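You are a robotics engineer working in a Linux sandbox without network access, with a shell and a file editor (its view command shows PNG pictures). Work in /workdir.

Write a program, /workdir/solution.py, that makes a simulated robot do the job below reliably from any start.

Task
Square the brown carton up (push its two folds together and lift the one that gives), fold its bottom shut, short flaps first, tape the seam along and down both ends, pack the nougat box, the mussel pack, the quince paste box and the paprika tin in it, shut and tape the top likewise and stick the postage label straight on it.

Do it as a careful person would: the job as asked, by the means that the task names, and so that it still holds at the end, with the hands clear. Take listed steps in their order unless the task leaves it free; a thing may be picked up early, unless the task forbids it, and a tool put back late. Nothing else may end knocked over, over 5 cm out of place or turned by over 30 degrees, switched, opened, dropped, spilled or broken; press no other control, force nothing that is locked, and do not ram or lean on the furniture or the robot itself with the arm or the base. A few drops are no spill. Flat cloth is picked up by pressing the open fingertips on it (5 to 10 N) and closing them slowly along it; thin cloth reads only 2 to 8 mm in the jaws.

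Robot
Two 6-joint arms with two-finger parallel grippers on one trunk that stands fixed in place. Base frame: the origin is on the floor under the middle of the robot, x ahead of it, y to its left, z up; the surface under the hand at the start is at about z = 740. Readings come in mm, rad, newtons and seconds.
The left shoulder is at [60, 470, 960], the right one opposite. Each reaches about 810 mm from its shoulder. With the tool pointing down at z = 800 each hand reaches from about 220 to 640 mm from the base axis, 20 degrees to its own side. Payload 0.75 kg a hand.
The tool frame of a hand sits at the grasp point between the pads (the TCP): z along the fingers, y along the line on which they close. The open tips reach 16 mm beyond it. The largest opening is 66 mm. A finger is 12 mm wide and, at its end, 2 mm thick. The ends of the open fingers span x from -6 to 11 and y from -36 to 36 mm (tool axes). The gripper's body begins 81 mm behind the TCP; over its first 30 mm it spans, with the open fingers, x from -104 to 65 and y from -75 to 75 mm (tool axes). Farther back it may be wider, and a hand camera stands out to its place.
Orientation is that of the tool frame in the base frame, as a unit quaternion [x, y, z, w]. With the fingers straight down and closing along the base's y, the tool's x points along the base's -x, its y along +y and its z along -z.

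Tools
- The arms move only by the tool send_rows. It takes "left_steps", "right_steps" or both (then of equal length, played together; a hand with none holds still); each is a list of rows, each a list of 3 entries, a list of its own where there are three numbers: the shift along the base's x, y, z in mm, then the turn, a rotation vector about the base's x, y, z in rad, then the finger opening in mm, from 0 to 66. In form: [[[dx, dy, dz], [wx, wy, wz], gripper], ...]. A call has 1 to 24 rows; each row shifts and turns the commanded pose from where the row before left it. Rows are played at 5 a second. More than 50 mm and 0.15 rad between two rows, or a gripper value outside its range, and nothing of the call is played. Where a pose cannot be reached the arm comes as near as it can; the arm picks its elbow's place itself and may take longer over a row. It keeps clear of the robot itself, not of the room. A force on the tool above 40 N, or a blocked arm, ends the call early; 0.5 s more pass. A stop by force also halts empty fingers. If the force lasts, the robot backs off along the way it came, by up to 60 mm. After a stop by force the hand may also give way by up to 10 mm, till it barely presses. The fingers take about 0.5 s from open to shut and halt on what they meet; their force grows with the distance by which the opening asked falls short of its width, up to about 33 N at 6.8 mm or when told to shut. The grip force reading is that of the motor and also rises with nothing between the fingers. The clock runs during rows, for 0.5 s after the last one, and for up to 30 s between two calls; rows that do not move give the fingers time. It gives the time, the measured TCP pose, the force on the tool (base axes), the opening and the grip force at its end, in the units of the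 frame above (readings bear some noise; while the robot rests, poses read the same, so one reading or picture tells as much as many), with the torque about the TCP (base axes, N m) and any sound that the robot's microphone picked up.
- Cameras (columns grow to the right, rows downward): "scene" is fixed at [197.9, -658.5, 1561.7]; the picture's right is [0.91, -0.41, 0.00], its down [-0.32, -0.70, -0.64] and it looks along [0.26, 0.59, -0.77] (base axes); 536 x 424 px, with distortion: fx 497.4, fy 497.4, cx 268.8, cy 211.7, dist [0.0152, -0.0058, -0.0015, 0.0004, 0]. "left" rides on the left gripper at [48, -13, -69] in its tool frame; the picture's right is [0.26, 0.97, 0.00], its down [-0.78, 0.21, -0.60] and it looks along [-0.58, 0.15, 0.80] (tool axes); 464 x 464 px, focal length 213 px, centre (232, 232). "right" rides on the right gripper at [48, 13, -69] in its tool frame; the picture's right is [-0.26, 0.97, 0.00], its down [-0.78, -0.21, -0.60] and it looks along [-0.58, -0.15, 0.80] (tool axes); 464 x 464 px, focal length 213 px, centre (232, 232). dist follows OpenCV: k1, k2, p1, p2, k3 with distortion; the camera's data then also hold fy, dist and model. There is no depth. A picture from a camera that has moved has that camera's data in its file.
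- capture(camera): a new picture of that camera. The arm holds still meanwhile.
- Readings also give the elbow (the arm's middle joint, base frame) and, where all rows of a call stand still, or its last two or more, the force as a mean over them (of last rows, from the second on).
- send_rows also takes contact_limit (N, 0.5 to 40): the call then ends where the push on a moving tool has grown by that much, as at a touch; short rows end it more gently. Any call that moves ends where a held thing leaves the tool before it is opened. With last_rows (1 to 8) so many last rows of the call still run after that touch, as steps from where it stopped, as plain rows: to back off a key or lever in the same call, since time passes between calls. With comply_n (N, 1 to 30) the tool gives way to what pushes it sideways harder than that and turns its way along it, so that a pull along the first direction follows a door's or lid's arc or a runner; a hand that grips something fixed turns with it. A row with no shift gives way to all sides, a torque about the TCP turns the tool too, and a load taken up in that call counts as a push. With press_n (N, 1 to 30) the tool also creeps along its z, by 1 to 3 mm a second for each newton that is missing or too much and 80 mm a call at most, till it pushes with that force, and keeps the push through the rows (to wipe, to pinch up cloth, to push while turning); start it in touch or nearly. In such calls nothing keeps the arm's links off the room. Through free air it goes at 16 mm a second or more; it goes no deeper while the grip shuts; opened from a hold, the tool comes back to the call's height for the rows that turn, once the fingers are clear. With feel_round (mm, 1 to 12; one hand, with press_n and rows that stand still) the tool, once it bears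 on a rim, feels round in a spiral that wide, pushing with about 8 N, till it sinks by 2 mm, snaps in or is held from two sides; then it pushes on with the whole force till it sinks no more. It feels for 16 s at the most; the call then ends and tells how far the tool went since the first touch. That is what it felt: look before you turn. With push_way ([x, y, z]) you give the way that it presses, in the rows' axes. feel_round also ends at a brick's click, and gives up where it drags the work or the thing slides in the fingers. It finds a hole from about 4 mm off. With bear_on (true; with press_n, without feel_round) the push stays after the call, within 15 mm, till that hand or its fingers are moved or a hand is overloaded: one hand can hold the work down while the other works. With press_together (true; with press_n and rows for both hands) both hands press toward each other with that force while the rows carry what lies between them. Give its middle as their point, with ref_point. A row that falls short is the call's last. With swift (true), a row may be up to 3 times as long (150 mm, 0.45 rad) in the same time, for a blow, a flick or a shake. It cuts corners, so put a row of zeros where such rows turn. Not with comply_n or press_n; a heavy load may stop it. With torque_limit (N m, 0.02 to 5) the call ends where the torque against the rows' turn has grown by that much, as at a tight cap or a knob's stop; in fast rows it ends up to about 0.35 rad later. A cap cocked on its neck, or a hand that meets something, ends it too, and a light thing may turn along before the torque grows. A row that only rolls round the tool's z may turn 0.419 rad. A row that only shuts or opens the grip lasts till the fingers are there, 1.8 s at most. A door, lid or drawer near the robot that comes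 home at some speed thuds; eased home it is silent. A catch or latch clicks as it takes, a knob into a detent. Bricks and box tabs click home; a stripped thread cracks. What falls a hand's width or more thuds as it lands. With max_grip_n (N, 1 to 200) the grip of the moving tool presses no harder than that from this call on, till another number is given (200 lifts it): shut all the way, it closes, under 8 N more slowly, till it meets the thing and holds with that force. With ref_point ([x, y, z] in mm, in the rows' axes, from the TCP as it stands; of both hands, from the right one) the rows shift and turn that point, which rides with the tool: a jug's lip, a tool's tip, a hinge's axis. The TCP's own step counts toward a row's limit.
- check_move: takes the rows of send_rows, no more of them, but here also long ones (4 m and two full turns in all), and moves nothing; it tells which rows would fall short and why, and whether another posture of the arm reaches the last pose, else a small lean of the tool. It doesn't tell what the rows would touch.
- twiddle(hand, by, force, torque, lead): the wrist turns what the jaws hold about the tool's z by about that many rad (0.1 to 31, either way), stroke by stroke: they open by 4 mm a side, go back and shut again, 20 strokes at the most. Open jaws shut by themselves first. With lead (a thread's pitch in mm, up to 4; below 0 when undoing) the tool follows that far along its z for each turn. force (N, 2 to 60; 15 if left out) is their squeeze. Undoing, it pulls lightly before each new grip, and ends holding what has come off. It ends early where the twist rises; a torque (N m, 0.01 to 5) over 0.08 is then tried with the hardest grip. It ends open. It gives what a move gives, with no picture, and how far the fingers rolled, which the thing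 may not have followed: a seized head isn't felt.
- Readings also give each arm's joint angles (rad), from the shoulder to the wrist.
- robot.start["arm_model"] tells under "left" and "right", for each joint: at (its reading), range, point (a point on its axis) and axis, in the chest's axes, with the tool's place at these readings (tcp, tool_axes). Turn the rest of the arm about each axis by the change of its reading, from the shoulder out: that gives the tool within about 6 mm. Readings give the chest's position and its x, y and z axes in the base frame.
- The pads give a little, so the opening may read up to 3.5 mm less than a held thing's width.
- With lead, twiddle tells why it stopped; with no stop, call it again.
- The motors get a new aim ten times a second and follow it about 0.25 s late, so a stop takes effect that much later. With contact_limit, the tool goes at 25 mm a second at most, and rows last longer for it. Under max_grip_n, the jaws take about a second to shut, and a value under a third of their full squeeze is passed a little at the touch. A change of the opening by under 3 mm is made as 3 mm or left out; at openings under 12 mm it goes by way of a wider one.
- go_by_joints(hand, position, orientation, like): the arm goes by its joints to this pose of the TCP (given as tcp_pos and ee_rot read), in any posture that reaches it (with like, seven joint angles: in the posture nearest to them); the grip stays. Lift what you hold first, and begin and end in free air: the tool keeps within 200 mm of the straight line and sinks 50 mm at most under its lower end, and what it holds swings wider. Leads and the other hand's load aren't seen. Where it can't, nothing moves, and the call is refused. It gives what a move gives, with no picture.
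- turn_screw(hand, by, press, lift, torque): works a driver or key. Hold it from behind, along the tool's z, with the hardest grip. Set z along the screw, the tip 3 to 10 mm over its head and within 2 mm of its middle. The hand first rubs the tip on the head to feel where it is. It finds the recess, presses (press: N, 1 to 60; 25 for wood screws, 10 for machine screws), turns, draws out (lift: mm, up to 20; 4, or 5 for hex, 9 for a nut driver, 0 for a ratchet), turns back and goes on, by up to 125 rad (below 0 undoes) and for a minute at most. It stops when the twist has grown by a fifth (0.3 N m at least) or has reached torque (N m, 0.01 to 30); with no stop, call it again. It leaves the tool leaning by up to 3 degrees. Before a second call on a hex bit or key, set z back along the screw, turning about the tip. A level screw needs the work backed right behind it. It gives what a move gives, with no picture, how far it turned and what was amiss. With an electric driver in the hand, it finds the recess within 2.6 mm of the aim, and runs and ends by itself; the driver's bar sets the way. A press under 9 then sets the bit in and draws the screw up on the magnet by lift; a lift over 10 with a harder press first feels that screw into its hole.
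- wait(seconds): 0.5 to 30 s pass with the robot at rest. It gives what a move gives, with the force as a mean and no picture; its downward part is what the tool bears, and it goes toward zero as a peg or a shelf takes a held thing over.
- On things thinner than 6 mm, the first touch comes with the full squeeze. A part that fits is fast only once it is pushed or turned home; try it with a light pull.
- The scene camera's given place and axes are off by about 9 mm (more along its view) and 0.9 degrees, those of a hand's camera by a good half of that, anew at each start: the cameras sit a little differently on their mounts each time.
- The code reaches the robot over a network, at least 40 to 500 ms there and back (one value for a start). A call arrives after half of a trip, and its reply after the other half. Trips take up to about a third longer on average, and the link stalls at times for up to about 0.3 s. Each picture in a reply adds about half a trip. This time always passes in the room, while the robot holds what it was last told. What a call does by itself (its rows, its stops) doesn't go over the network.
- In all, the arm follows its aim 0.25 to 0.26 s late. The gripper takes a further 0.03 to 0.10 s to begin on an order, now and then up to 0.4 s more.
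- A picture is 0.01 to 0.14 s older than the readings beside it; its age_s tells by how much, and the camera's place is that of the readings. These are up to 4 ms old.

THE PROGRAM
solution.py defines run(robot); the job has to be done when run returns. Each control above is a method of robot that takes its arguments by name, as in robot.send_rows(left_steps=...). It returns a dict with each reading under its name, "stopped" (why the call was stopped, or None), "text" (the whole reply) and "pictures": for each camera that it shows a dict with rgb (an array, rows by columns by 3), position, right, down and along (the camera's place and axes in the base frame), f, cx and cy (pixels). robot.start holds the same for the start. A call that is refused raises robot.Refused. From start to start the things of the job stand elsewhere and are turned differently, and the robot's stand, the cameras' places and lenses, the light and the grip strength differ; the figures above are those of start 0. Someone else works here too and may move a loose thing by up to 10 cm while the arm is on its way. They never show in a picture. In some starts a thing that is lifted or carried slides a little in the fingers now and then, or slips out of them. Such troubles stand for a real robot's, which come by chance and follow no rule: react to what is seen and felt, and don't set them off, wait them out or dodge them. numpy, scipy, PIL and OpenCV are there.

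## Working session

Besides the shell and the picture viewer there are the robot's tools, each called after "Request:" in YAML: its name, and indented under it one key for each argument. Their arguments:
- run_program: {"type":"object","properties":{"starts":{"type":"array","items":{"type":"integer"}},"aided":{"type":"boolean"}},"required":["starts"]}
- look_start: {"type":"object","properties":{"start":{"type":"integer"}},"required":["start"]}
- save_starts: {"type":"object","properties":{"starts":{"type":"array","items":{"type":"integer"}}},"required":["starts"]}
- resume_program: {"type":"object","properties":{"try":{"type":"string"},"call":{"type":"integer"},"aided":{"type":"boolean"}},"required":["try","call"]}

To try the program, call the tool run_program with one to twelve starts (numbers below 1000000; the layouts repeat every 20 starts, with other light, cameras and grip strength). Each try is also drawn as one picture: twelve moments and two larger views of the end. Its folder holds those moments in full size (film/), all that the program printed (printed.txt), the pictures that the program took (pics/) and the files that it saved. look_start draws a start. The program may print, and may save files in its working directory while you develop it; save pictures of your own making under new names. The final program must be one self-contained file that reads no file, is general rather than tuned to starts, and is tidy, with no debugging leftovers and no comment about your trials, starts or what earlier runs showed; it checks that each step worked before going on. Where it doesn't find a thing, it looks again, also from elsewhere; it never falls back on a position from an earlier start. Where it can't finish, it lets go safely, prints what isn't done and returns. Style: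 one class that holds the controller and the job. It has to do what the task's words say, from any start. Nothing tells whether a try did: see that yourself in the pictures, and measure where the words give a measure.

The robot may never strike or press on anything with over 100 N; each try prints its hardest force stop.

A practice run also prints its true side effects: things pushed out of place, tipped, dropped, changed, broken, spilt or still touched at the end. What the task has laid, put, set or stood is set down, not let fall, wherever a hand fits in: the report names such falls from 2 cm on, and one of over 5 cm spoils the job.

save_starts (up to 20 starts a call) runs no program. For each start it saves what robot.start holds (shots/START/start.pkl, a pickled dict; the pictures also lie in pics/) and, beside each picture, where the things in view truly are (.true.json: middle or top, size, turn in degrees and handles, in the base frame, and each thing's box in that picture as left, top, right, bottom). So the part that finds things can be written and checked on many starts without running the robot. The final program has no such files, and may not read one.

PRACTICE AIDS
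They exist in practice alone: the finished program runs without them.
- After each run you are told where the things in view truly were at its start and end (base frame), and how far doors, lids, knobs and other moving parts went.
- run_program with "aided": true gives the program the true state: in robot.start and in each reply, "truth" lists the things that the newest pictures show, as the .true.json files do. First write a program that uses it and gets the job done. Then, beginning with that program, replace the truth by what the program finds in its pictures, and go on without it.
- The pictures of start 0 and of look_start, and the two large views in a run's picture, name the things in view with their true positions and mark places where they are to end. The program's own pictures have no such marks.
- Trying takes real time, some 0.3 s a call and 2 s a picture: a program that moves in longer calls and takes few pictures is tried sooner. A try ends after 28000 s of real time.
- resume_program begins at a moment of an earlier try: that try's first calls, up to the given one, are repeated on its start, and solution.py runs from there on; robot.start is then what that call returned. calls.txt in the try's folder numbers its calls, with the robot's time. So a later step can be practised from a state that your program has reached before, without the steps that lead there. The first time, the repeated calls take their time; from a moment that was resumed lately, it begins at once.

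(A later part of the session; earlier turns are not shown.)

```bash
cd /workdir && cat src/60_shut.py
```

```text
    # ------------------------------------------------------------------ shutting and taping an end

    def plan_crease(self, carton, index):
        """One finger sweeps a short flap in; then both pinch it against its wall, so that it stays down."""
        end = upper_end(carton)
        upright, start = flap(carton, end, index, 0), min(carton.flaps[end, index], 50)
        axis = np.cross(upright.way, -upright.out)
        side, skew, late_skew, roll = grid([-15, 0, 15], [-20, 0, 20], [-30, -15, 0, 15, 30], [0, 180])
        path, gaps = [], []

        def add(point, tilt, gap, skew, flank=0):
            rot, normal = spin(axis, tilt) @ astride(upright, skew, roll), spin(axis, tilt) @ upright.out
            across = gap / 2 + 0.37 * flank + 2 * (flank > 0)
            path.append((point + np.outer(side, upright.along) + across * normal - (TIP[2] - flank) * rot[..., 2], rot))
            gaps.append(gap)

        for more, least, above, outside in ((0, -90, 45, 6), (0, -90, 10, 6), (10, 12, -8, 0), (20, 30, -8, 0),
                                            (22, 48, -6, 0), (24, 60, -4, 0)):
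            f = flap(carton, end, index, max(start + more, least))
            add(f.hinge + BOARD * f.out + FLAP * f.way + above * Z + outside * upright.out, 42, OPEN, skew, 22)
        for angle, tilt, part, spare in ((75, 28, 0, 30), (90, 10, 0.3, 30), (105, -8, 0.7, 30), (122, -20, 1, 12),
                                         (137, -25, 1, 3), (152 if end == BOTTOM else 148, -25, 1, 0)):
            f = flap(carton, end, index, angle)
            point = f.hinge + BOARD * f.out + (50 if angle < 100 else 46) * f.way
            gap = ((upright.hinge - point) @ upright.out + BOARD + spare) / np.cos(np.radians(tilt))
            add(point - 3 * Z * (angle < 110), tilt, min(OPEN, gap), skew + part * (late_skew - skew))
        for above, tilt in ((-5, -15), (25, -8), (85, -8)):
            add(upright.hinge - 40 * upright.out + above * Z, tilt, OPEN, late_skew)
        pos, rot = stacked(path)
        stroke = self.choose("right", pos, rot, (np.abs(skew) + np.abs(late_skew)) / 20 + np.abs(side) / 30, 14, -5,
                             opening=55, ignore=(f"carton flap {end}{index}",), touch=("carton wall",))
        return changed(stroke, gaps=gaps, opening=OPEN)

    def crease(self, index):
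        stroke, end = self.plan_crease(self.carton, index), upper_end(self.carton)
        self.set_about(stroke)
        self.trace([stroke], [1])
        self.settle("right")
        self.trace([stroke], range(2, 9), 8)
        self.believe(changed(folded(self.carton, end, {index: 88}), angle=88.0))
        for j in (9, 10, 11):
            self.knead(stroke, j, stroke.gaps[j])
        self.call("wait", seconds=4)
        self.trace([stroke], [12], 10, grips={"right": OPEN})
        self.trace([stroke], [13, 14])
        self.see_carton(loose=[end], shear=10 * (self.carton.flaps[BOTTOM, 4 - index] < 60))

    def plan_fold(self, carton):
        """Both hands lay the long flaps down together; the left one then goes on to hold them at the seam."""
        end, (top, ahead, left), strokes = upper_end(carton), lid(carton), []
        for hand, tilts, turns, best in (("left", [45, 52, 60, 68], [0, 15, 30], 60), ("right", [35, 45, 55], [-30, -15, 0], 45)):
            index, inward = long_sides(carton)[hand], heading(SIDE[hand] * left)
            rot, tilt, azimuth, _ = tool_options(tilts, inward + vec(*turns))
            start = min(carton.flaps[end, index], 60)
            pos = [on_flap(flap(carton, end, index, angle), 1, rot) - 4 * Z * (angle == 90)
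                   for angle in np.r_[start - 20, start - 20, np.linspace(start, 90, 10)]]
            pos[0] = pos[0] - 50 * rot[..., 2] + 20 * Z
            if hand == "left":
                pos.append(pos[-1] + 13 * Z)
                pos += [touching(top - 50 * ahead + aside * left + above * Z, Z, rot)
                        for aside, above in ((-18, 11), (-18, 0), (-18, 17), (52, 17), (52, 0), (80, 60))]
            else:
                pos.append(pos[-1] + 90 * Z - 40 * left)
            strokes.append(self.choose(hand, np.stack(pos, 1), rot[:, None], np.abs(tilt - best) / 10 + np.abs(azimuth - inward) / 40,
                                       12, 0, opening=0, ignore=(f"carton flap {end}",), touch=("carton wall",)))
        return strokes

    def fold_and_hold(self):
        """Shuts the long flaps and leaves the left hand bearing on them; gives that hand's stroke."""
        end, (left, right) = upper_end(self.carton), self.plan_fold(self.carton)
        self.set_about(right, left)
        self.trace([left, right], [1], 20)
        self.trace([left, right], range(2, 12), 10, pushes=dict.fromkeys(SIDE, -3 * Z))
        self.press({"right": -16 * Z})
        self.trace([left], [12, 13, 14], 10)
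        self.press({"left": -ANCHOR * Z, "right": np.zeros(3)})
        self.believe(changed(folded(self.carton, end, dict.fromkeys(range(4), 90)), angle=90.0))
        self.trace([right], [12])
        carton = self.see_carton(loose={end} - self.taped, hands=["right"])
        if carton.flaps[end, [FRONT, BACK]].min() < 72:
            raise RuntimeError("the long flaps did not shut")
        self.believe(folded(carton, end, dict.fromkeys(range(4), 90)))
        return left

    def plan_gun(self):
        place = self.things["gun"].place
        aside, veer, nod = grid(np.arange(-8, 9, 2), [-15, 0, 15], [-15, 0, 15])
        path = [(placed(GUN_GRIP, place) + vec(*off),
                 spin(Z, place[3] + aside + part * veer) @ spin(Y, part * nod) @ gun_hold())
                for off, part in (((-10, 0, 100), 1), ((-3, 0, 40), 0), ((0, 0, 0), 0), ((0, 0, 20), 0), ((0, 0, 120), 1))]
        return self.choose("right", *stacked(path), np.abs(aside) / 1.5 + (np.abs(veer) + np.abs(nod)) / 15, least=-35,
                           opening=60, touch=("gun", "board of gun"))

    def take_gun(self):
        self.grasp("gun", self.approach("gun", self.plan_gun), GUN_WIDTH, 200, gun_load())
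        self.point["right"] = (ROLLER - GUN_GRIP) @ gun_hold()

    def plan_tape(self, carton):
        marks = [(HALF_LONG + 40, 40, 0), (HALF_LONG + 30, -55, 0), (HALF_LONG + 12, 0, 0), (30, 12, 15), (-10, 12, 28),
                 (-40, 12, 40), (-70, 12, 46), (-HALF_LONG, 12, 52), (-HALF_LONG - 18, 15, 61), (-HALF_LONG - 18, -38, 61),
                 (-HALF_LONG - 12, -38, 48), (-HALF_LONG - 35, -34, 40)]
        pos, rot = (np.array([column]) for column in zip(*(gun_pose(carton, *mark) for mark in marks)))
        load, self.load["right"] = self.load["right"], gun_load()
        try:
            return self.choose("right", pos, rot, least=-5, opening=GUN_WIDTH, ignore=("carton", "gun"))
        finally:
            self.load["right"] = load

    def roll_to(self, *marks, step=8.0, push=None):
        """Moves the gun's roller through marks along the seam, above the lid and of lean."""
        self.glide({"right": [gun_pose(self.carton, *mark) for mark in marks]}, step,
                   pushes=None if push is None else {"right": -push * Z})

    def start_tape(self):
        """Rolls the tape up the far wall and onto the lid. The arm and the grip give way, so the roller is led well within the wall."""
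        edge, (top, ahead, _), firm = HALF_LONG, lid(self.carton), 20 + self.firmer
        self.begin(self.plan_tape(self.carton), busy=("left",))
        self.roll_to((edge + 30, -49, 0), step=20)
        self.settle("right")
        self.heard = ""
        self.roll_to((edge + 14, -49, 0), (edge - firm, -41, 0), step=4)
        self.roll_to((edge - firm, 8, 0), (edge - firm, 16, 2))
        for above in (24, 30, 36, 42):
            self.roll_to((edge - 22, above, 4), step=4)
            if (self.tip("right") - top) @ ahead < edge - 15 and self.gap("right") < GUN_WIDTH + 0.7:
                break
        self.roll_to((edge - 27, above, 6))
        self.roll_to((edge - 28, 9, 8), step=4, push=6)
        if "rip" not in self.heard:
            self.roll_to((edge - 20, 60, 8), push=0)
            self.firmer = min(self.firmer + 4, 8)
            raise RuntimeError("the tape did not take")

    def run_tape(self, holding):
        """Rolls the tape on along the seam to the near edge.

        As the gun leans, it gives in the grip, and the hand sinks by as much as the roller lags.
        """
        self.roll_to((30, 9, 15), step=12)
        level = self.tip("right")[2]
        self.taped.add(upper_end(self.carton))
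        self.press({"left": np.zeros(3)}, 2)
        self.trace([holding], [15, 16, 17], 12)
        self.press({"left": -ANCHOR * Z}, 3)
        self.roll_to((-10, 9, 28), (-40, 9, 40), (18 - HALF_LONG, 9, 50), step=12, push=9)
        lag = 0.8 * np.clip(level - self.tip("right")[2], 0, 30)
        self.roll_to((8 - HALF_LONG - lag, 9, 52), step=5)
        self.end_tape(level)
        self.press({"left": np.zeros(3)}, 2)
        self.trace([holding], [18])

    def end_tape(self, level):
        """Rolls the tape down the near wall and cuts it; level is the roller's height on the lid.

        The gun droops by as much as it pries the jaws apart. The roller would catch on the near flap's
        crease, so it only dabs the tape on there and sets in again below.
        """
        edge, (top, ahead, _) = HALF_LONG, lid(self.carton)
        self.roll_to((-edge - 18, 22, 61), step=5, push=0)
        droop = 2 + 10 * np.clip(self.gap("right") - GUN_WIDTH, 0, 1.2)
        rim = np.clip(4 + level + droop - self.tip("right")[2], -4, 26)
        self.roll_to((-edge - 18, rim, 61), step=5)
        self.heard = ""
        for firm in (8, 13, 18, 23):
            self.roll_to((firm - edge, rim, 61), step=4)
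            if "rip" in self.heard or (self.tip("right") - top) @ ahead < firm - edge - 15:
                break
        self.roll_to((-edge - 15, rim, 61), (-edge - 15, rim - 10, 61), (firm + 2 - edge, rim - 10, 61), step=4)
        self.roll_to((firm + 2 - edge, rim - 38, 61), (firm + 4 - edge, rim - 38, 48), (-edge - 35, -30, 40))
        self.shift("right", vec(-10, 0, 110))

    def tape_cover(self):
        """The shares of the seam's halves and of the end walls' rims that show tape, as seen from both ends."""
        top, ahead, left = lid(self.carton)
        views = [self.peek("right", top + way * HALF_LONG * ahead, heading(way * ahead - 0.7 * left), 40, 200) for way in (1, -1)]
        return tape_shares(self.carton, upper_end(self.carton), views)

    def seal(self):
        holding = self.fold_and_hold()
        for tries_left in (2, 1, 0):
            try:
                self.plan_tape(self.carton)
                self.take_gun()
                self.start_tape()
                break
            except RuntimeError as trouble:
                if not tries_left or not self.push["left"].any():
                    raise
                self.dare("cannot get there" in str(trouble))
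                self.withdraw("right")
                if "right" in self.held:
                    self.put_back("right")
        self.run_tape(holding)
        self.put_back("right")
        self.see_carton()
        if min(self.tape_cover(), default=1) < 0.88:
            self.firmer = min(self.firmer + 4, 8)
            raise RuntimeError("the tape does not reach down both ends")
        self.sealed.add(upper_end(self.carton))

    def shut(self, end):
        """Folds an end shut, short flaps first, and tapes it."""
        def begun():
            return self.carton.flaps[end, [FRONT, BACK]].max() > 25

        def whole_plan(carton):
            down = folded(changed(carton, angle=90.0), end, {LEFT: 88, RIGHT: 88})
            self.imagine(down)
            strokes = [self.plan_tape(down), *self.plan_fold(down)]
            if not begun():
                strokes += [self.plan_crease(folded(down, end, {index: 0}), index) for index in (RIGHT, LEFT)]
            shut = folded(down, end, dict.fromkeys(range(4), 90))
            next_plan = self.plan_turn if end == BOTTOM else lambda there: [self.plan_label(there)]
            return strokes + [Record(strain=min(self.strain(next_plan, shut), 12) / 2)]

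        self.bring(whole_plan, self.carry, (375, -165, -20))
        for _ in range(10):
            flaps = self.carton.flaps[end]
            if self.strain(whole_plan, self.carton) == np.inf:
                self.bring(whole_plan, self.drag if flaps[[FRONT, BACK]].min() > 75 else self.carry, (375, -165, -20))
            elif not begun() and flaps[[RIGHT, LEFT]].min() < 78:
                self.attempt(self.crease, RIGHT if flaps[RIGHT] < 78 else LEFT)
            else:
                self.attempt(self.seal)
            if end in self.sealed:
                return
        raise RuntimeError("the end is not shut and taped")

    # ------------------------------------------------------------------ turning the carton over

    def plan_turn(self, carton):
        """The hands squeeze the long walls near the open end; the right one rolls the carton over about the left one's tip.

        Right fingers that dip steeply slide on the wall, and a left arm that is stretched far cannot lift.
        """
        across = carton.rot[:, 2] * np.sign(carton.rot[1, 2])
        ahead, first = np.cross(across, Z), 0 if carton.rot[2, 1] < -0.7 else 90
        ways = [-1, 1] if first == 0 else [np.sign(np.cross(carton.rot[:, 1], Z) @ across)]
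        pivot, rooms = carton.pos + 23 * carton.rot[:, 1], np.full(len(ways), np.inf)
        marks = [(pivot + 60 * Z, 30, first), (pivot, 12, first), (pivot, 0, first), (pivot + 12 * Z, 0, first)]
        for angle in range(first, 181, 15):
            swept = np.array([(carton_points(carton) - pivot) @ spin(across, way * (angle - first)).T for way in ways])
            height = max(16 - swept[..., 2].min(), np.interp(angle, (0, 90, 180), (120, 148, 120)))
            marks.append((vec(*pivot[:2], self.table + height), 0, angle))
            rooms = np.minimum(rooms, self.room_for(marks[-1][0] + swept))
        low = marks[-1][0] - 52 * Z
        marks += [(low, 0, 180), (low + 20 * Z, 14, 180), (low + 65 * Z, 40, 180)]
        rot, tilt, azimuth, roll = tool_options([45, 52, 60, 68], heading(-across) + vec(-15, 0, 15, 30),
                                                [0, 30, 60, 120, 150, 180, 210, 240, 300, 330])
        pos = np.stack([touching(centre + (HALF_WIDE + off) * across, across, rot) for centre, off, _ in marks], 1)
        cost = leaning_on("left", rot, across, 0) + np.abs(tilt - 55) / 12 + np.abs(azimuth - heading(-across)) / 30
        cost += np.maximum(norm((pos[:, 2] - HAND / 2 * rot[..., 2] - shoulder("left"))[:, :2]) - 600, 0) / 3
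        left = self.choose("left", pos, rot[:, None], cost, opening=0, ignore=("carton",))
        early, late, aside, k, roll = grid([8, 15, 25, 35], [8, 15, 25, 35], [-20, 0, 20], range(len(ways)), [0, 180])
        way, path, cost = np.array(ways)[k], [], np.where(rooms > 10, np.maximum(28 - rooms, 0) / 4, np.inf)[k]
        for centre, off, angle in marks:
            tips = spin(across, way * angle) @ ahead
            dip = np.tan(np.radians((early if angle < 90 else late) * abs(np.cos(np.radians(angle)))))
            fingers = across - np.outer(dip, Z) + np.outer(np.tan(np.radians(aside * np.sin(np.radians(angle)))), ahead)
            rot = frame(fingers - tips * (fingers * tips).sum(-1, keepdims=True), y=tips) @ spin(Z, roll)
            path.append((touching(centre - (HALF_WIDE + off) * across, -across, rot, OPEN), rot))
        pos, rot = stacked(path)
        cost = cost + leaning_on("right", rot, -across, OPEN).max(-1) + (early + late + np.abs(aside)) / 20
        cost += 12 * (early > 15) + 4 * (late > 15)
        right = self.choose("right", pos, rot, cost, ignore=("carton",))
        return [left, changed(right, rolled=[set_on(turned(carton, spin(across, way[right.index] * (angle - first)), pivot), self.table)
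                                             for angle in range(180, first, -90)])]

    def roll_over(self):
        start, strokes = self.carton, self.plan_turn(self.carton)
        across, last = start.rot[:, 2] * np.sign(start.rot[1, 2]), len(strokes[0].pos) - 1
        upright, *midway = strokes[1].rolled
        self.set_about(*strokes)
        self.trace(strokes, [1])
        self.settle(*SIDE)
        self.trace(strokes, [2], 5)
        self.press({hand: 18 * SIDE[hand] * across for hand in SIDE})
        for stroke in strokes:
            stroke.pos += across * ((self.pose(stroke.hand)[0] - self.goal(stroke.hand)[0]) @ across)
        self.believe(upright)
        for j in range(3, last - 2):
            strokes[1].pos[j, 2] += np.clip(self.held_up()[0], -20, 0)  # a right hand that is higher bears the left one down
            self.trace(strokes, [j], 12)
            if sum(SIDE[h] * (self.pose(h)[0] - self.goal(h)[0]) @ across for h in SIDE) > 22:
                self.press({hand: np.zeros(3) for hand in SIDE})
                self.glide({h: [(self.goal(h)[0] - 30 * SIDE[h] * across, self.goal(h)[1])] for h in SIDE})
                raise RuntimeError("the carton slid from the hands")
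        self.lower(strokes[0].pos[last - 2, 2])
        self.press({hand: np.zeros(3) for hand in SIDE})
        self.trace(strokes, [last - 1, last])
        self.see_anyhow(start, *midway)

    def lower(self, lowest):
        """Lowers both hands until the table takes what they hold; fingers driven on down a wall would jam."""
        self.sink(SIDE, 8, pushes={hand: 0.7 * self.push[hand] for hand in SIDE})
        free = self.held_up()
        while self.goal("left")[0][2] > lowest and (self.held_up() - free).min() < 3 and (self.held_up() - free).max() < 7:
            free = np.minimum(free, self.held_up())
            self.sink(SIDE, 4)

    def turn_over(self):
        for _ in range(5):
            if self.carton.rot[2, 1] > 0.9:
                return
            self.bring(self.plan_turn, self.drag, (385, -170, -3), slack=5)
            self.attempt(self.roll_over)
        raise RuntimeError("the carton does not stand on its bottom")
```

```bash
cd /workdir && cat src/20_motion.py
```

```text
class Packer:
    """The arms' controller, the eyes and the job."""

    def __init__(self, robot):
        self.robot = robot
        self.now = robot.start
        self.rng = np.random.default_rng(0)
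        self.offset = {h: np.zeros(6) for h in SIDE}
        self.grip = {h: OPEN for h in SIDE}
        self.load = {h: np.zeros((0, 4)) for h in SIDE}
        self.point = {h: TIP for h in SIDE}
        self.aim, self.slip, self.trim, self.push, self.sent = {}, {}, {}, {}, {}
        for hand in SIDE:
            self.restart(hand)
        self.table, self.table_edge = TABLE, 0.0
        self.body = [box((0, 0, 724), (360, 1400, 200))] + [box(shoulder(h) - 100 * Z, (200, 200, 120), corner=100) for h in SIDE]
        self.world = {"stand": box((0, 0, 730), (350, 1400, 200))}
        self.errors = {camera: np.zeros(12) for camera in CAMERAS}
        self.mount, self.white, self.things, self.held, self.homes = {}, {}, {}, {}, {}
        self.troubles = RuntimeError, robot.Refused
        self.carton, self.doubted, self.taped, self.sealed = None, None, set(), set()
        self.passed, self.parked, self.inside, self.missed = set(), set(), {}, []
        self.heard, self.daring, self.firmer, self.fold_heights = "", 0, 0, (7, 10, 5.5, 8.5)

    # ------------------------------------------------------------------ readings

    def call(self, name, **arguments):
        reply = getattr(self.robot, name)(**arguments)
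        if "t" in reply:
            self.now = reply
            self.heard += str(reply.get("heard", ""))
        return reply

    def reading(self, hand):
        """The joint angles as read, freed of their noise by the steadier reading of the tool's pose."""
        rough = np.delete(np.array(self.now[hand + "_joint angles"], float), 2)
        fine = inverse(hand, *self.read_pose(hand), rough[4] < 0)
        return fine if np.abs(fine - rough).max() < 0.02 else rough

    def read_pose(self, hand):
        return (np.array(self.now[hand + "_tcp_pos"], float),
                Rotation.from_quat(self.now[hand + "_ee_rot"]).as_matrix())

    def joints(self, hand):
        return self.reading(hand) + self.offset[hand]

    def pose(self, hand):
        """Where the tool is."""
        return forward(hand, self.joints(hand))

    def goal(self, hand):
        """Where the tool was last told to be."""
        return forward(hand, self.aim[hand] + self.offset[hand])

    def tip(self, hand):
        """Where the point that the hand works with is."""
        pos, rot = self.pose(hand)
        return pos + rot @ self.point[hand]

    def gap(self, hand):
        return self.now[hand + "_finger_gap"]

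    def emptied(self):
        """The hands whose fingers have shut on nothing where they held a thing; a label is too thin to tell."""
        return [hand for hand, name in self.held.items() if name != "label" and self.gap(hand) < 10]

    def pushing(self):
        return tuple(hand for hand in SIDE if self.push[hand].any())

    def restart(self, hand):
        """Takes the arm to be told to stay where it is, as it is after a stop."""
        self.aim[hand] = self.reading(hand)
        self.slip[hand], self.trim[hand], self.push[hand] = np.zeros(6), np.zeros(6), np.zeros(3)
        self.sent[hand] = forward(hand, self.aim[hand] - joint_drag(hand, self.aim[hand])[0])

    # ------------------------------------------------------------------ moving

    def command(self, hand, q):
        """Aims at true joint angles q and gives the angles to command for them."""
        aim = q - self.offset[hand]
        step = aim - self.aim[hand]
        sag, friction = joint_drag(hand, aim)
        self.slip[hand] = np.clip(self.slip[hand] + step / 0.001, -1, 1)
        self.trim[hand] = self.trim[hand] * np.exp(-np.abs(step) / 0.25)
        self.aim[hand] = aim
        give = joint_give(hand, q, self.push[hand], self.point[hand]) if self.push[hand].any() else 0
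        return aim - sag + self.slip[hand] * friction + self.trim[hand] + give

    def follow(self, paths, grips=None, pushes=None, **options):
        """Plays joint paths (one row each entry) of one or both hands.

        On the way, the force that a hand pushes with changes evenly to the one in pushes, and stays.
        """
        self.grip.update(grips or {})
        rows = {hand: [] for hand in paths}
        count = max(map(len, paths.values()))
        for i in range(count):
            for hand, force in (pushes or {}).items():
                self.push[hand] = self.push[hand] + (force - self.push[hand]) / (count - i)
            poses = {h: forward(h, self.command(h, path[min(i, len(path) - 1)])) for h, path in paths.items()}
            size = max(max(norm(pos - self.sent[h][0]) / 49, norm(rotvec(rot @ self.sent[h][1].T)) / 0.147)
                       for h, (pos, rot) in poses.items())
            for hand, pose in poses.items():
                for pos, rot in zip(*between(self.sent[hand], pose, int(size) + 1)):
                    shift = np.round(pos - self.sent[hand][0], 1)
                    swing = np.round(rotvec(rot @ self.sent[hand][1].T), 3)
                    self.sent[hand] = self.sent[hand][0] + shift, turn(swing) @ self.sent[hand][1]
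                    rows[hand].append([shift.tolist(), swing.tolist(), float(self.grip[hand])])
        for first in range(0, len(rows[hand]), 24):
            reply = self.call("send_rows", **{h + "_steps": r[first:first + 24] for h, r in rows.items()}, **options)
            short = [h for h in paths if any(key.startswith(h + " hand out of reach") for key in reply)]
            if reply["stopped"] or short:
                for hand in SIDE if reply["stopped"] else paths:
                    self.restart(hand)
                    if short:
                        self.by_joints(hand, self.joints(hand))
                raise RuntimeError(reply["stopped"] or f"the {short[0]} hand fell short")
            for hand in self.emptied():
                raise RuntimeError(f"the {self.held[hand]} has left the tool")

    def solve(self, hand, pos, rot):
        """The joint path for a row of tool poses, in the wrist's present posture."""
        path = inverse(hand, np.asarray(pos, float), rot, self.aim[hand][4] + self.offset[hand][4] < 0)
        if np.isnan(path).any():
            raise RuntimeError(f"the {hand} hand cannot reach")
        return path

    def glide(self, ways, step=25.0, **options):
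        """Moves hands in step with each other along straight lines through their lists of poses."""
        last, paths = {hand: self.goal(hand) for hand in ways}, {hand: [] for hand in ways}
        for poses in zip(*ways.values()):
            poses = dict(zip(ways, poses))
            count = max(max(norm(pos - last[h][0]) / step, norm(rotvec(rot @ last[h][1].T)) / 0.1, 1)
                        for h, (pos, rot) in poses.items())
            for hand, pose in poses.items():
                paths[hand] += list(self.solve(hand, *between(last[hand], pose, int(np.ceil(count - 1e-6)))))
            last = poses
        self.follow(paths, **options)

    def trace(self, strokes, marks, step=25.0, **options):
        """Moves hands through some waypoints of their strokes."""
        self.glide({s.hand: [(s.pos[j], s.rot[j]) for j in marks] for s in strokes}, step, **options)

    def shift(self, hand, *moves, step=25.0, **options):
        pos, rot = self.goal(hand)
        self.glide({hand: [(pos + move, rot) for move in np.cumsum(moves, 0)]}, step, **options)

    def press(self, pushes, rows=4):
        """Changes the forces that hands push with where they are."""
        self.follow({h: [self.aim[h] + self.offset[h]] * rows for h in pushes}, pushes=pushes)

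    def set_grip(self, hand, opening, rows=3, **options):
        self.follow({hand: [self.aim[hand] + self.offset[hand]] * rows}, {hand: opening}, **options)

    def settle(self, *hands, tolerance=2.0):
        """Nudges hands in free air until they stand where they were told to."""
        for _ in range(3):
            paths = {}
            for hand in hands:
                if norm(self.pose(hand)[0] - self.goal(hand)[0]) > tolerance:
                    error = self.reading(hand) - self.aim[hand]
                    error = np.where(np.abs(error) > vec(1.5, 1.5, 2, 4, 4, 6) / 1000, np.clip(error, -0.04, 0.04), 0)
                    way = np.where(error == 0, self.slip[hand], -np.sign(error))
                    # A joint that must turn back is led short, so that it does not overshoot.
                    short = 0.2 * (way - self.slip[hand]) * joint_drag(hand, self.aim[hand])[1]
                    self.trim[hand], self.slip[hand] = self.trim[hand] - error - short, way
                    paths[hand] = [self.aim[hand] + self.offset[hand]] * 2
            if not paths:
                return
            self.follow(paths)

    def held_up(self):
        """How far each hand stays above where it was told to be."""
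        return vec(*(self.pose(hand)[0][2] - self.goal(hand)[0][2] for hand in SIDE))

    def sink(self, hands, by, **options):
        self.glide({hand: [(self.goal(hand)[0] - by * Z, self.goal(hand)[1])] for hand in hands}, 4, **options)

    def touch_down(self):
        """Lowers each hand little by little until it rests on the table."""
        free = self.held_up()
        for _ in range(7):
            free = np.minimum(free, self.held_up())
            aloft = list(itertools.compress(SIDE, self.held_up() - free < 3.5))
            if aloft:
                self.sink(aloft, 2.5)

    # ------------------------------------------------------------------ planning

    def balls(self, hand, q, opening=None):
        """Centres and radii of balls that fill the arm, and how many of them (the first) may touch things."""
        fingers, body = hand_balls(hand, self.grip[hand] if opening is None else opening)
        local = np.vstack([self.load[hand], fingers, body])
        elbow, wrist, pos, rot = links(hand, q)
        part = np.linspace(0, 0.85, 6)[:, None]
        centres = np.concatenate([pos[..., None, :] + local[:, :3] @ np.swapaxes(rot, -1, -2),
                                  elbow[..., None, :] + part * (wrist - elbow)[..., None, :]], -2)
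        return centres, np.r_[local[:, 3], np.full(6, 38.0)], len(local) - len(body)

    def clearance(self, hand, q, opening=None, touch=(), ignore=(), other=None):
        """How far the arm stays from everything at each of the joint vectors q.

        The fingers and what they hold may meet the things named in touch. The other arm is taken
        to stand at the joint angles other, or where it is.
        """
        centres, radii, soft = self.balls(hand, q, opening)
        lowest, highest = centres.reshape(-1, 3).min(0) - 100, centres.reshape(-1, 3).max(0) + 100
        room = np.full(q.shape[:-1], 60.0)
        for name, b in self.world.items():
            span = np.abs(b.rot) @ b.half
            if name.startswith(tuple(ignore)) or (b.centre + span < lowest).any() or (b.centre - span > highest).any():
                continue
            first = soft if name.startswith(tuple(touch)) else 0
            room = np.minimum(room, (box_distance(b, centres[..., first:, :]) - radii[first:]).min(-1))
        if lowest[0] < 200 and "stand" not in ignore:
            # The robot refuses to come nearer to its own body, so that room counts threefold.
            room = np.minimum(room, 3 * (room_from(self.body, SHELL, *forward(hand, q - self.offset[hand])) - 6))
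        if "arm" not in ignore:
            theirs, their_radii, _ = self.balls(OTHER[hand], self.joints(OTHER[hand]) if other is None else other)
            room = np.minimum(room, apart(centres, radii, theirs, their_radii) - 10)
        return room

    def choose(self, hand, pos, rot, cost=0.0, want=20.0, least=3.0, leap=(), opening=OPEN, touch=(), ignore=(),
               beside=None):
        """Picks the best of several strokes, given as poses [option, waypoint].

        Gives a record with the option's index, its poses, its joint angles and its strain (lower is
        better). From the waypoints in leap, the arm will travel to the next by any way. Meanwhile,
        the other hand may go through the stroke beside.
        """
        pos, rot = np.broadcast_arrays(np.asarray(pos, float)[..., None], rot)
        pos, count, least = pos[..., 0], len(pos), least - self.daring
        q = np.concatenate([inverse(hand, pos, rot, flipped) for flipped in (False, True)])
        read = q - self.offset[hand]
        slack = np.minimum(read - LOW, HIGH - read).min((-1, -2))
        slack = np.minimum(slack, q[..., 2].min(-1) - ELBOW_BEND - 0.38 + self.daring / 100)
        slack = np.minimum(slack, np.abs(read[..., 4]).min(-1) - 0.15)
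        steps = np.abs(np.diff(q, axis=1))
        jump = np.delete(steps, list(leap), 1).max((-1, -2), initial=0)
        way_there = 0.3 * np.abs(q[:, 0] - self.joints(hand)) @ JOINT_COST
        score = (np.tile(cost + np.zeros(count), 2) + 10 * np.maximum(0.3 - slack, 0) + way_there
                 + 0.3 * steps[:, list(leap)].sum(1) @ JOINT_COST)
        order = [i for i in np.argsort(score) if slack[i] > 0.05 and jump[i] < 1.2 and score[i] < np.inf][:1200]
        best = None
        for first in range(0, len(order), 24):
            some = np.array(order[first:first + 24])
            if best and score[some[0]] > best.score:
                break
            room = self.clearance(hand, q[some], opening, touch, ignore + ("arm",)).min(-1)
            if beside and room.max() > least:
                mine, theirs = self.balls(hand, q[some], opening), self.balls(beside.hand, beside.q, beside.opening)
                for j in range(0, len(beside.q), len(beside.q) // 6 + 1):
                    room = np.minimum(room, apart(mine[0][:, j], mine[1], theirs[0][j], theirs[1]) - 5)
            total = np.where(room > least, score[some] + 0.4 * np.maximum(want - room, 0), np.inf)
            k = np.argmin(total)
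            if total[k] < (best.score if best else np.inf):
                index = some[k] % count
                best = Record(hand=hand, index=index, q=q[some[k]], pos=pos[index].copy(), rot=rot[index],
                              score=total[k], strain=total[k] - way_there[some[k]], opening=opening)
        if not best:
            raise RuntimeError(f"the {hand} hand cannot get there")
        return best

    def route(self, hand, start, end, opening, margin=25.0):
        """Joint waypoints from start to end that keep clear of everything, by a margin if they can."""
        ends = np.array([start, end])
        end_points = forward(hand, ends)[0]
        end_room = np.minimum(self.clearance(hand, ends, opening), 0.8 * margin) - 3

        def clear(q):
            away = norm(forward(hand, q)[0][:, None] - end_points) + 60 * norm((q[:, None] - ends)[..., 3:])
            return self.clearance(hand, q, opening) > np.minimum(end_room + margin * away / 125, margin).min(-1)

        def passable(a, b):
            return clear(np.linspace(a, b, int(np.abs(b - a) @ JOINT_COST / 0.07) + 3)).all()

        if passable(start, end):
            return [end]
        nodes = [start, end]
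        for q in ends:
            pos, rot = forward(hand, q)
            ways = [Z, -rot[:, 2], unit(Z - rot[:, 2] + 1e-6), unit(shoulder(hand) + 400 * Z - pos)]
            lifted = pos + np.array([way * far for way in ways for far in (40, 90, 160, 250)])
            nodes += list(inverse(hand, lifted, np.broadcast_to(rot, (len(lifted), 3, 3)), q[4] < 0))
        nodes = np.array([q for q in nodes if not np.isnan(q).any()])
        for spread in (0.15, 0.3, 0.5):
            a, b = (nodes[self.rng.integers(len(nodes), size=90)] for _ in range(2))
            mixed = a + self.rng.random((90, 1)) * (b - a) + self.rng.normal(0, spread, (90, 6))
            mixed[:, 1] -= self.rng.random(90) * 2 * spread
            extra = np.vstack([nodes[2:], mixed])
            read = extra - self.offset[hand]
            extra = extra[((read > LOW + 0.08) & (read < HIGH - 0.08)).all(-1) & (extra[:, 2] > 0.4)]
            nodes = np.vstack([ends, extra[clear(extra)]])
            length = norm((nodes[:, None] - nodes) * JOINT_COST) + 0.15
            length[0, 1] = length[1, 0] = np.inf
            passed = set()
            for _ in range(150):
                far, before = dijkstra(length + 0.15 * length ** 2, indices=1, return_predecessors=True)
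                if np.isinf(far[0]):
                    break
                chain = [0]
                while chain[-1] != 1:
                    chain.append(before[chain[-1]])
                for i, j in zip(chain, chain[1:]):
                    if (i, j) not in passed and not passable(nodes[i], nodes[j]):
                        length[i, j] = length[j, i] = np.inf
                        break
                    passed.add((i, j))
                else:
                    return list(nodes[chain[1:]])
        if margin > 8:
            return self.route(hand, start, end, opening, margin / 2)
        raise RuntimeError(f"no clear way for the {hand} arm")

    def by_joints(self, hand, q, depth=0):
        """One straight move in joint space, for where rows would meet the wrist's singularity."""
        before = self.aim[hand], self.slip[hand], self.trim[hand]
        command = self.command(hand, q)
        pos, rot = forward(hand, command)
        try:
            reply = self.call("go_by_joints", hand=hand, position=pos.tolist(), like=np.insert(command, 2, 0).tolist(),
                              orientation=Rotation.from_matrix(rot).as_quat().tolist())
        except self.robot.Refused as refusal:
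            self.aim[hand], self.slip[hand], self.trim[hand] = before
            if depth == 3:
                raise RuntimeError(str(refusal)) from refusal
            middle = (self.aim[hand] + self.offset[hand] + q) / 2
            if abs(middle[4]) < 0.15:
                middle[4] = np.copysign(0.15, middle[4])
            self.by_joints(hand, middle, depth + 1)
            self.by_joints(hand, q, depth + 1)
            return
        self.sent[hand] = pos, rot
        if reply["stopped"]:
            for h in SIDE:
                self.restart(h)
            raise RuntimeError(reply["stopped"])

    def pass_through(self, hand, waypoints, grips, pace):
        last, path = self.aim[hand] + self.offset[hand], []
        for q in waypoints:
            wrist = vec(last[4], q[4]) - self.offset[hand][4]
            if wrist[0] * wrist[1] < 0 or np.abs(wrist).min() < 0.14:
                if path:
                    self.follow({hand: path}, grips)
                self.by_joints(hand, q)
                path = []
            else:
                pos, rot = forward(hand, np.linspace(last, q, 11))
                rows = max(norm(np.diff(pos, axis=0)).max() * 10 / 45, np.abs(q - last).max() / 0.16,
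                           norm(rotvec(rot[1:] @ np.swapaxes(rot[:-1], 1, 2))).max() * 10 / 0.135)
                path += list(np.linspace(last, q, int(rows / pace) + 2)[1:])
            last = q
        self.follow({hand: path + [last]}, grips)
        if np.abs(self.joints(hand) - last).max() > 0.1:
            self.restart(hand)
            raise RuntimeError(f"the {hand} arm did not arrive")

    def travel(self, hand, end, grip=None, pace=1.0):
        """Takes the arm through free air to the joint angles end."""
        grip = self.grip[hand] if grip is None else grip
        if grip != self.grip[hand] and self.clearance(hand, self.joints(hand), OPEN) < 5:
            self.travel(hand, end, None, pace)
            self.set_grip(hand, grip)
            return
        for tries_left in (2, 1, 0):
            start, opening = self.aim[hand] + self.offset[hand], max(grip, self.grip[hand])
            try:
                waypoints = self.route(hand, start, end, opening)
            except RuntimeError:
                waypoints = self.route(hand, start, at_rest(hand), opening) + self.route(hand, at_rest(hand), end, opening)
            try:
                self.pass_through(hand, waypoints, {hand: grip}, pace)
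                return
            except RuntimeError as stop:
                if not tries_left or "left the tool" in str(stop):
                    raise

    def rest(self, hand):
        self.travel(hand, at_rest(hand))

    def begin(self, *strokes, busy=(), pace=1.0):
        """Takes hands to the starts of their strokes; an arm that is in the way, and not busy, makes room."""
        for stroke in strokes:
            other = OTHER[stroke.hand]
            way = stroke.q if len(strokes) == 1 else stroke.q[:1]
            if other not in busy and self.clearance(stroke.hand, way, ignore=tuple(self.world)).min() < 25:
                self.rest(other)
            self.travel(stroke.hand, stroke.q[0], None if stroke.hand in self.held else stroke.opening, pace)
            busy += (stroke.hand,)
```

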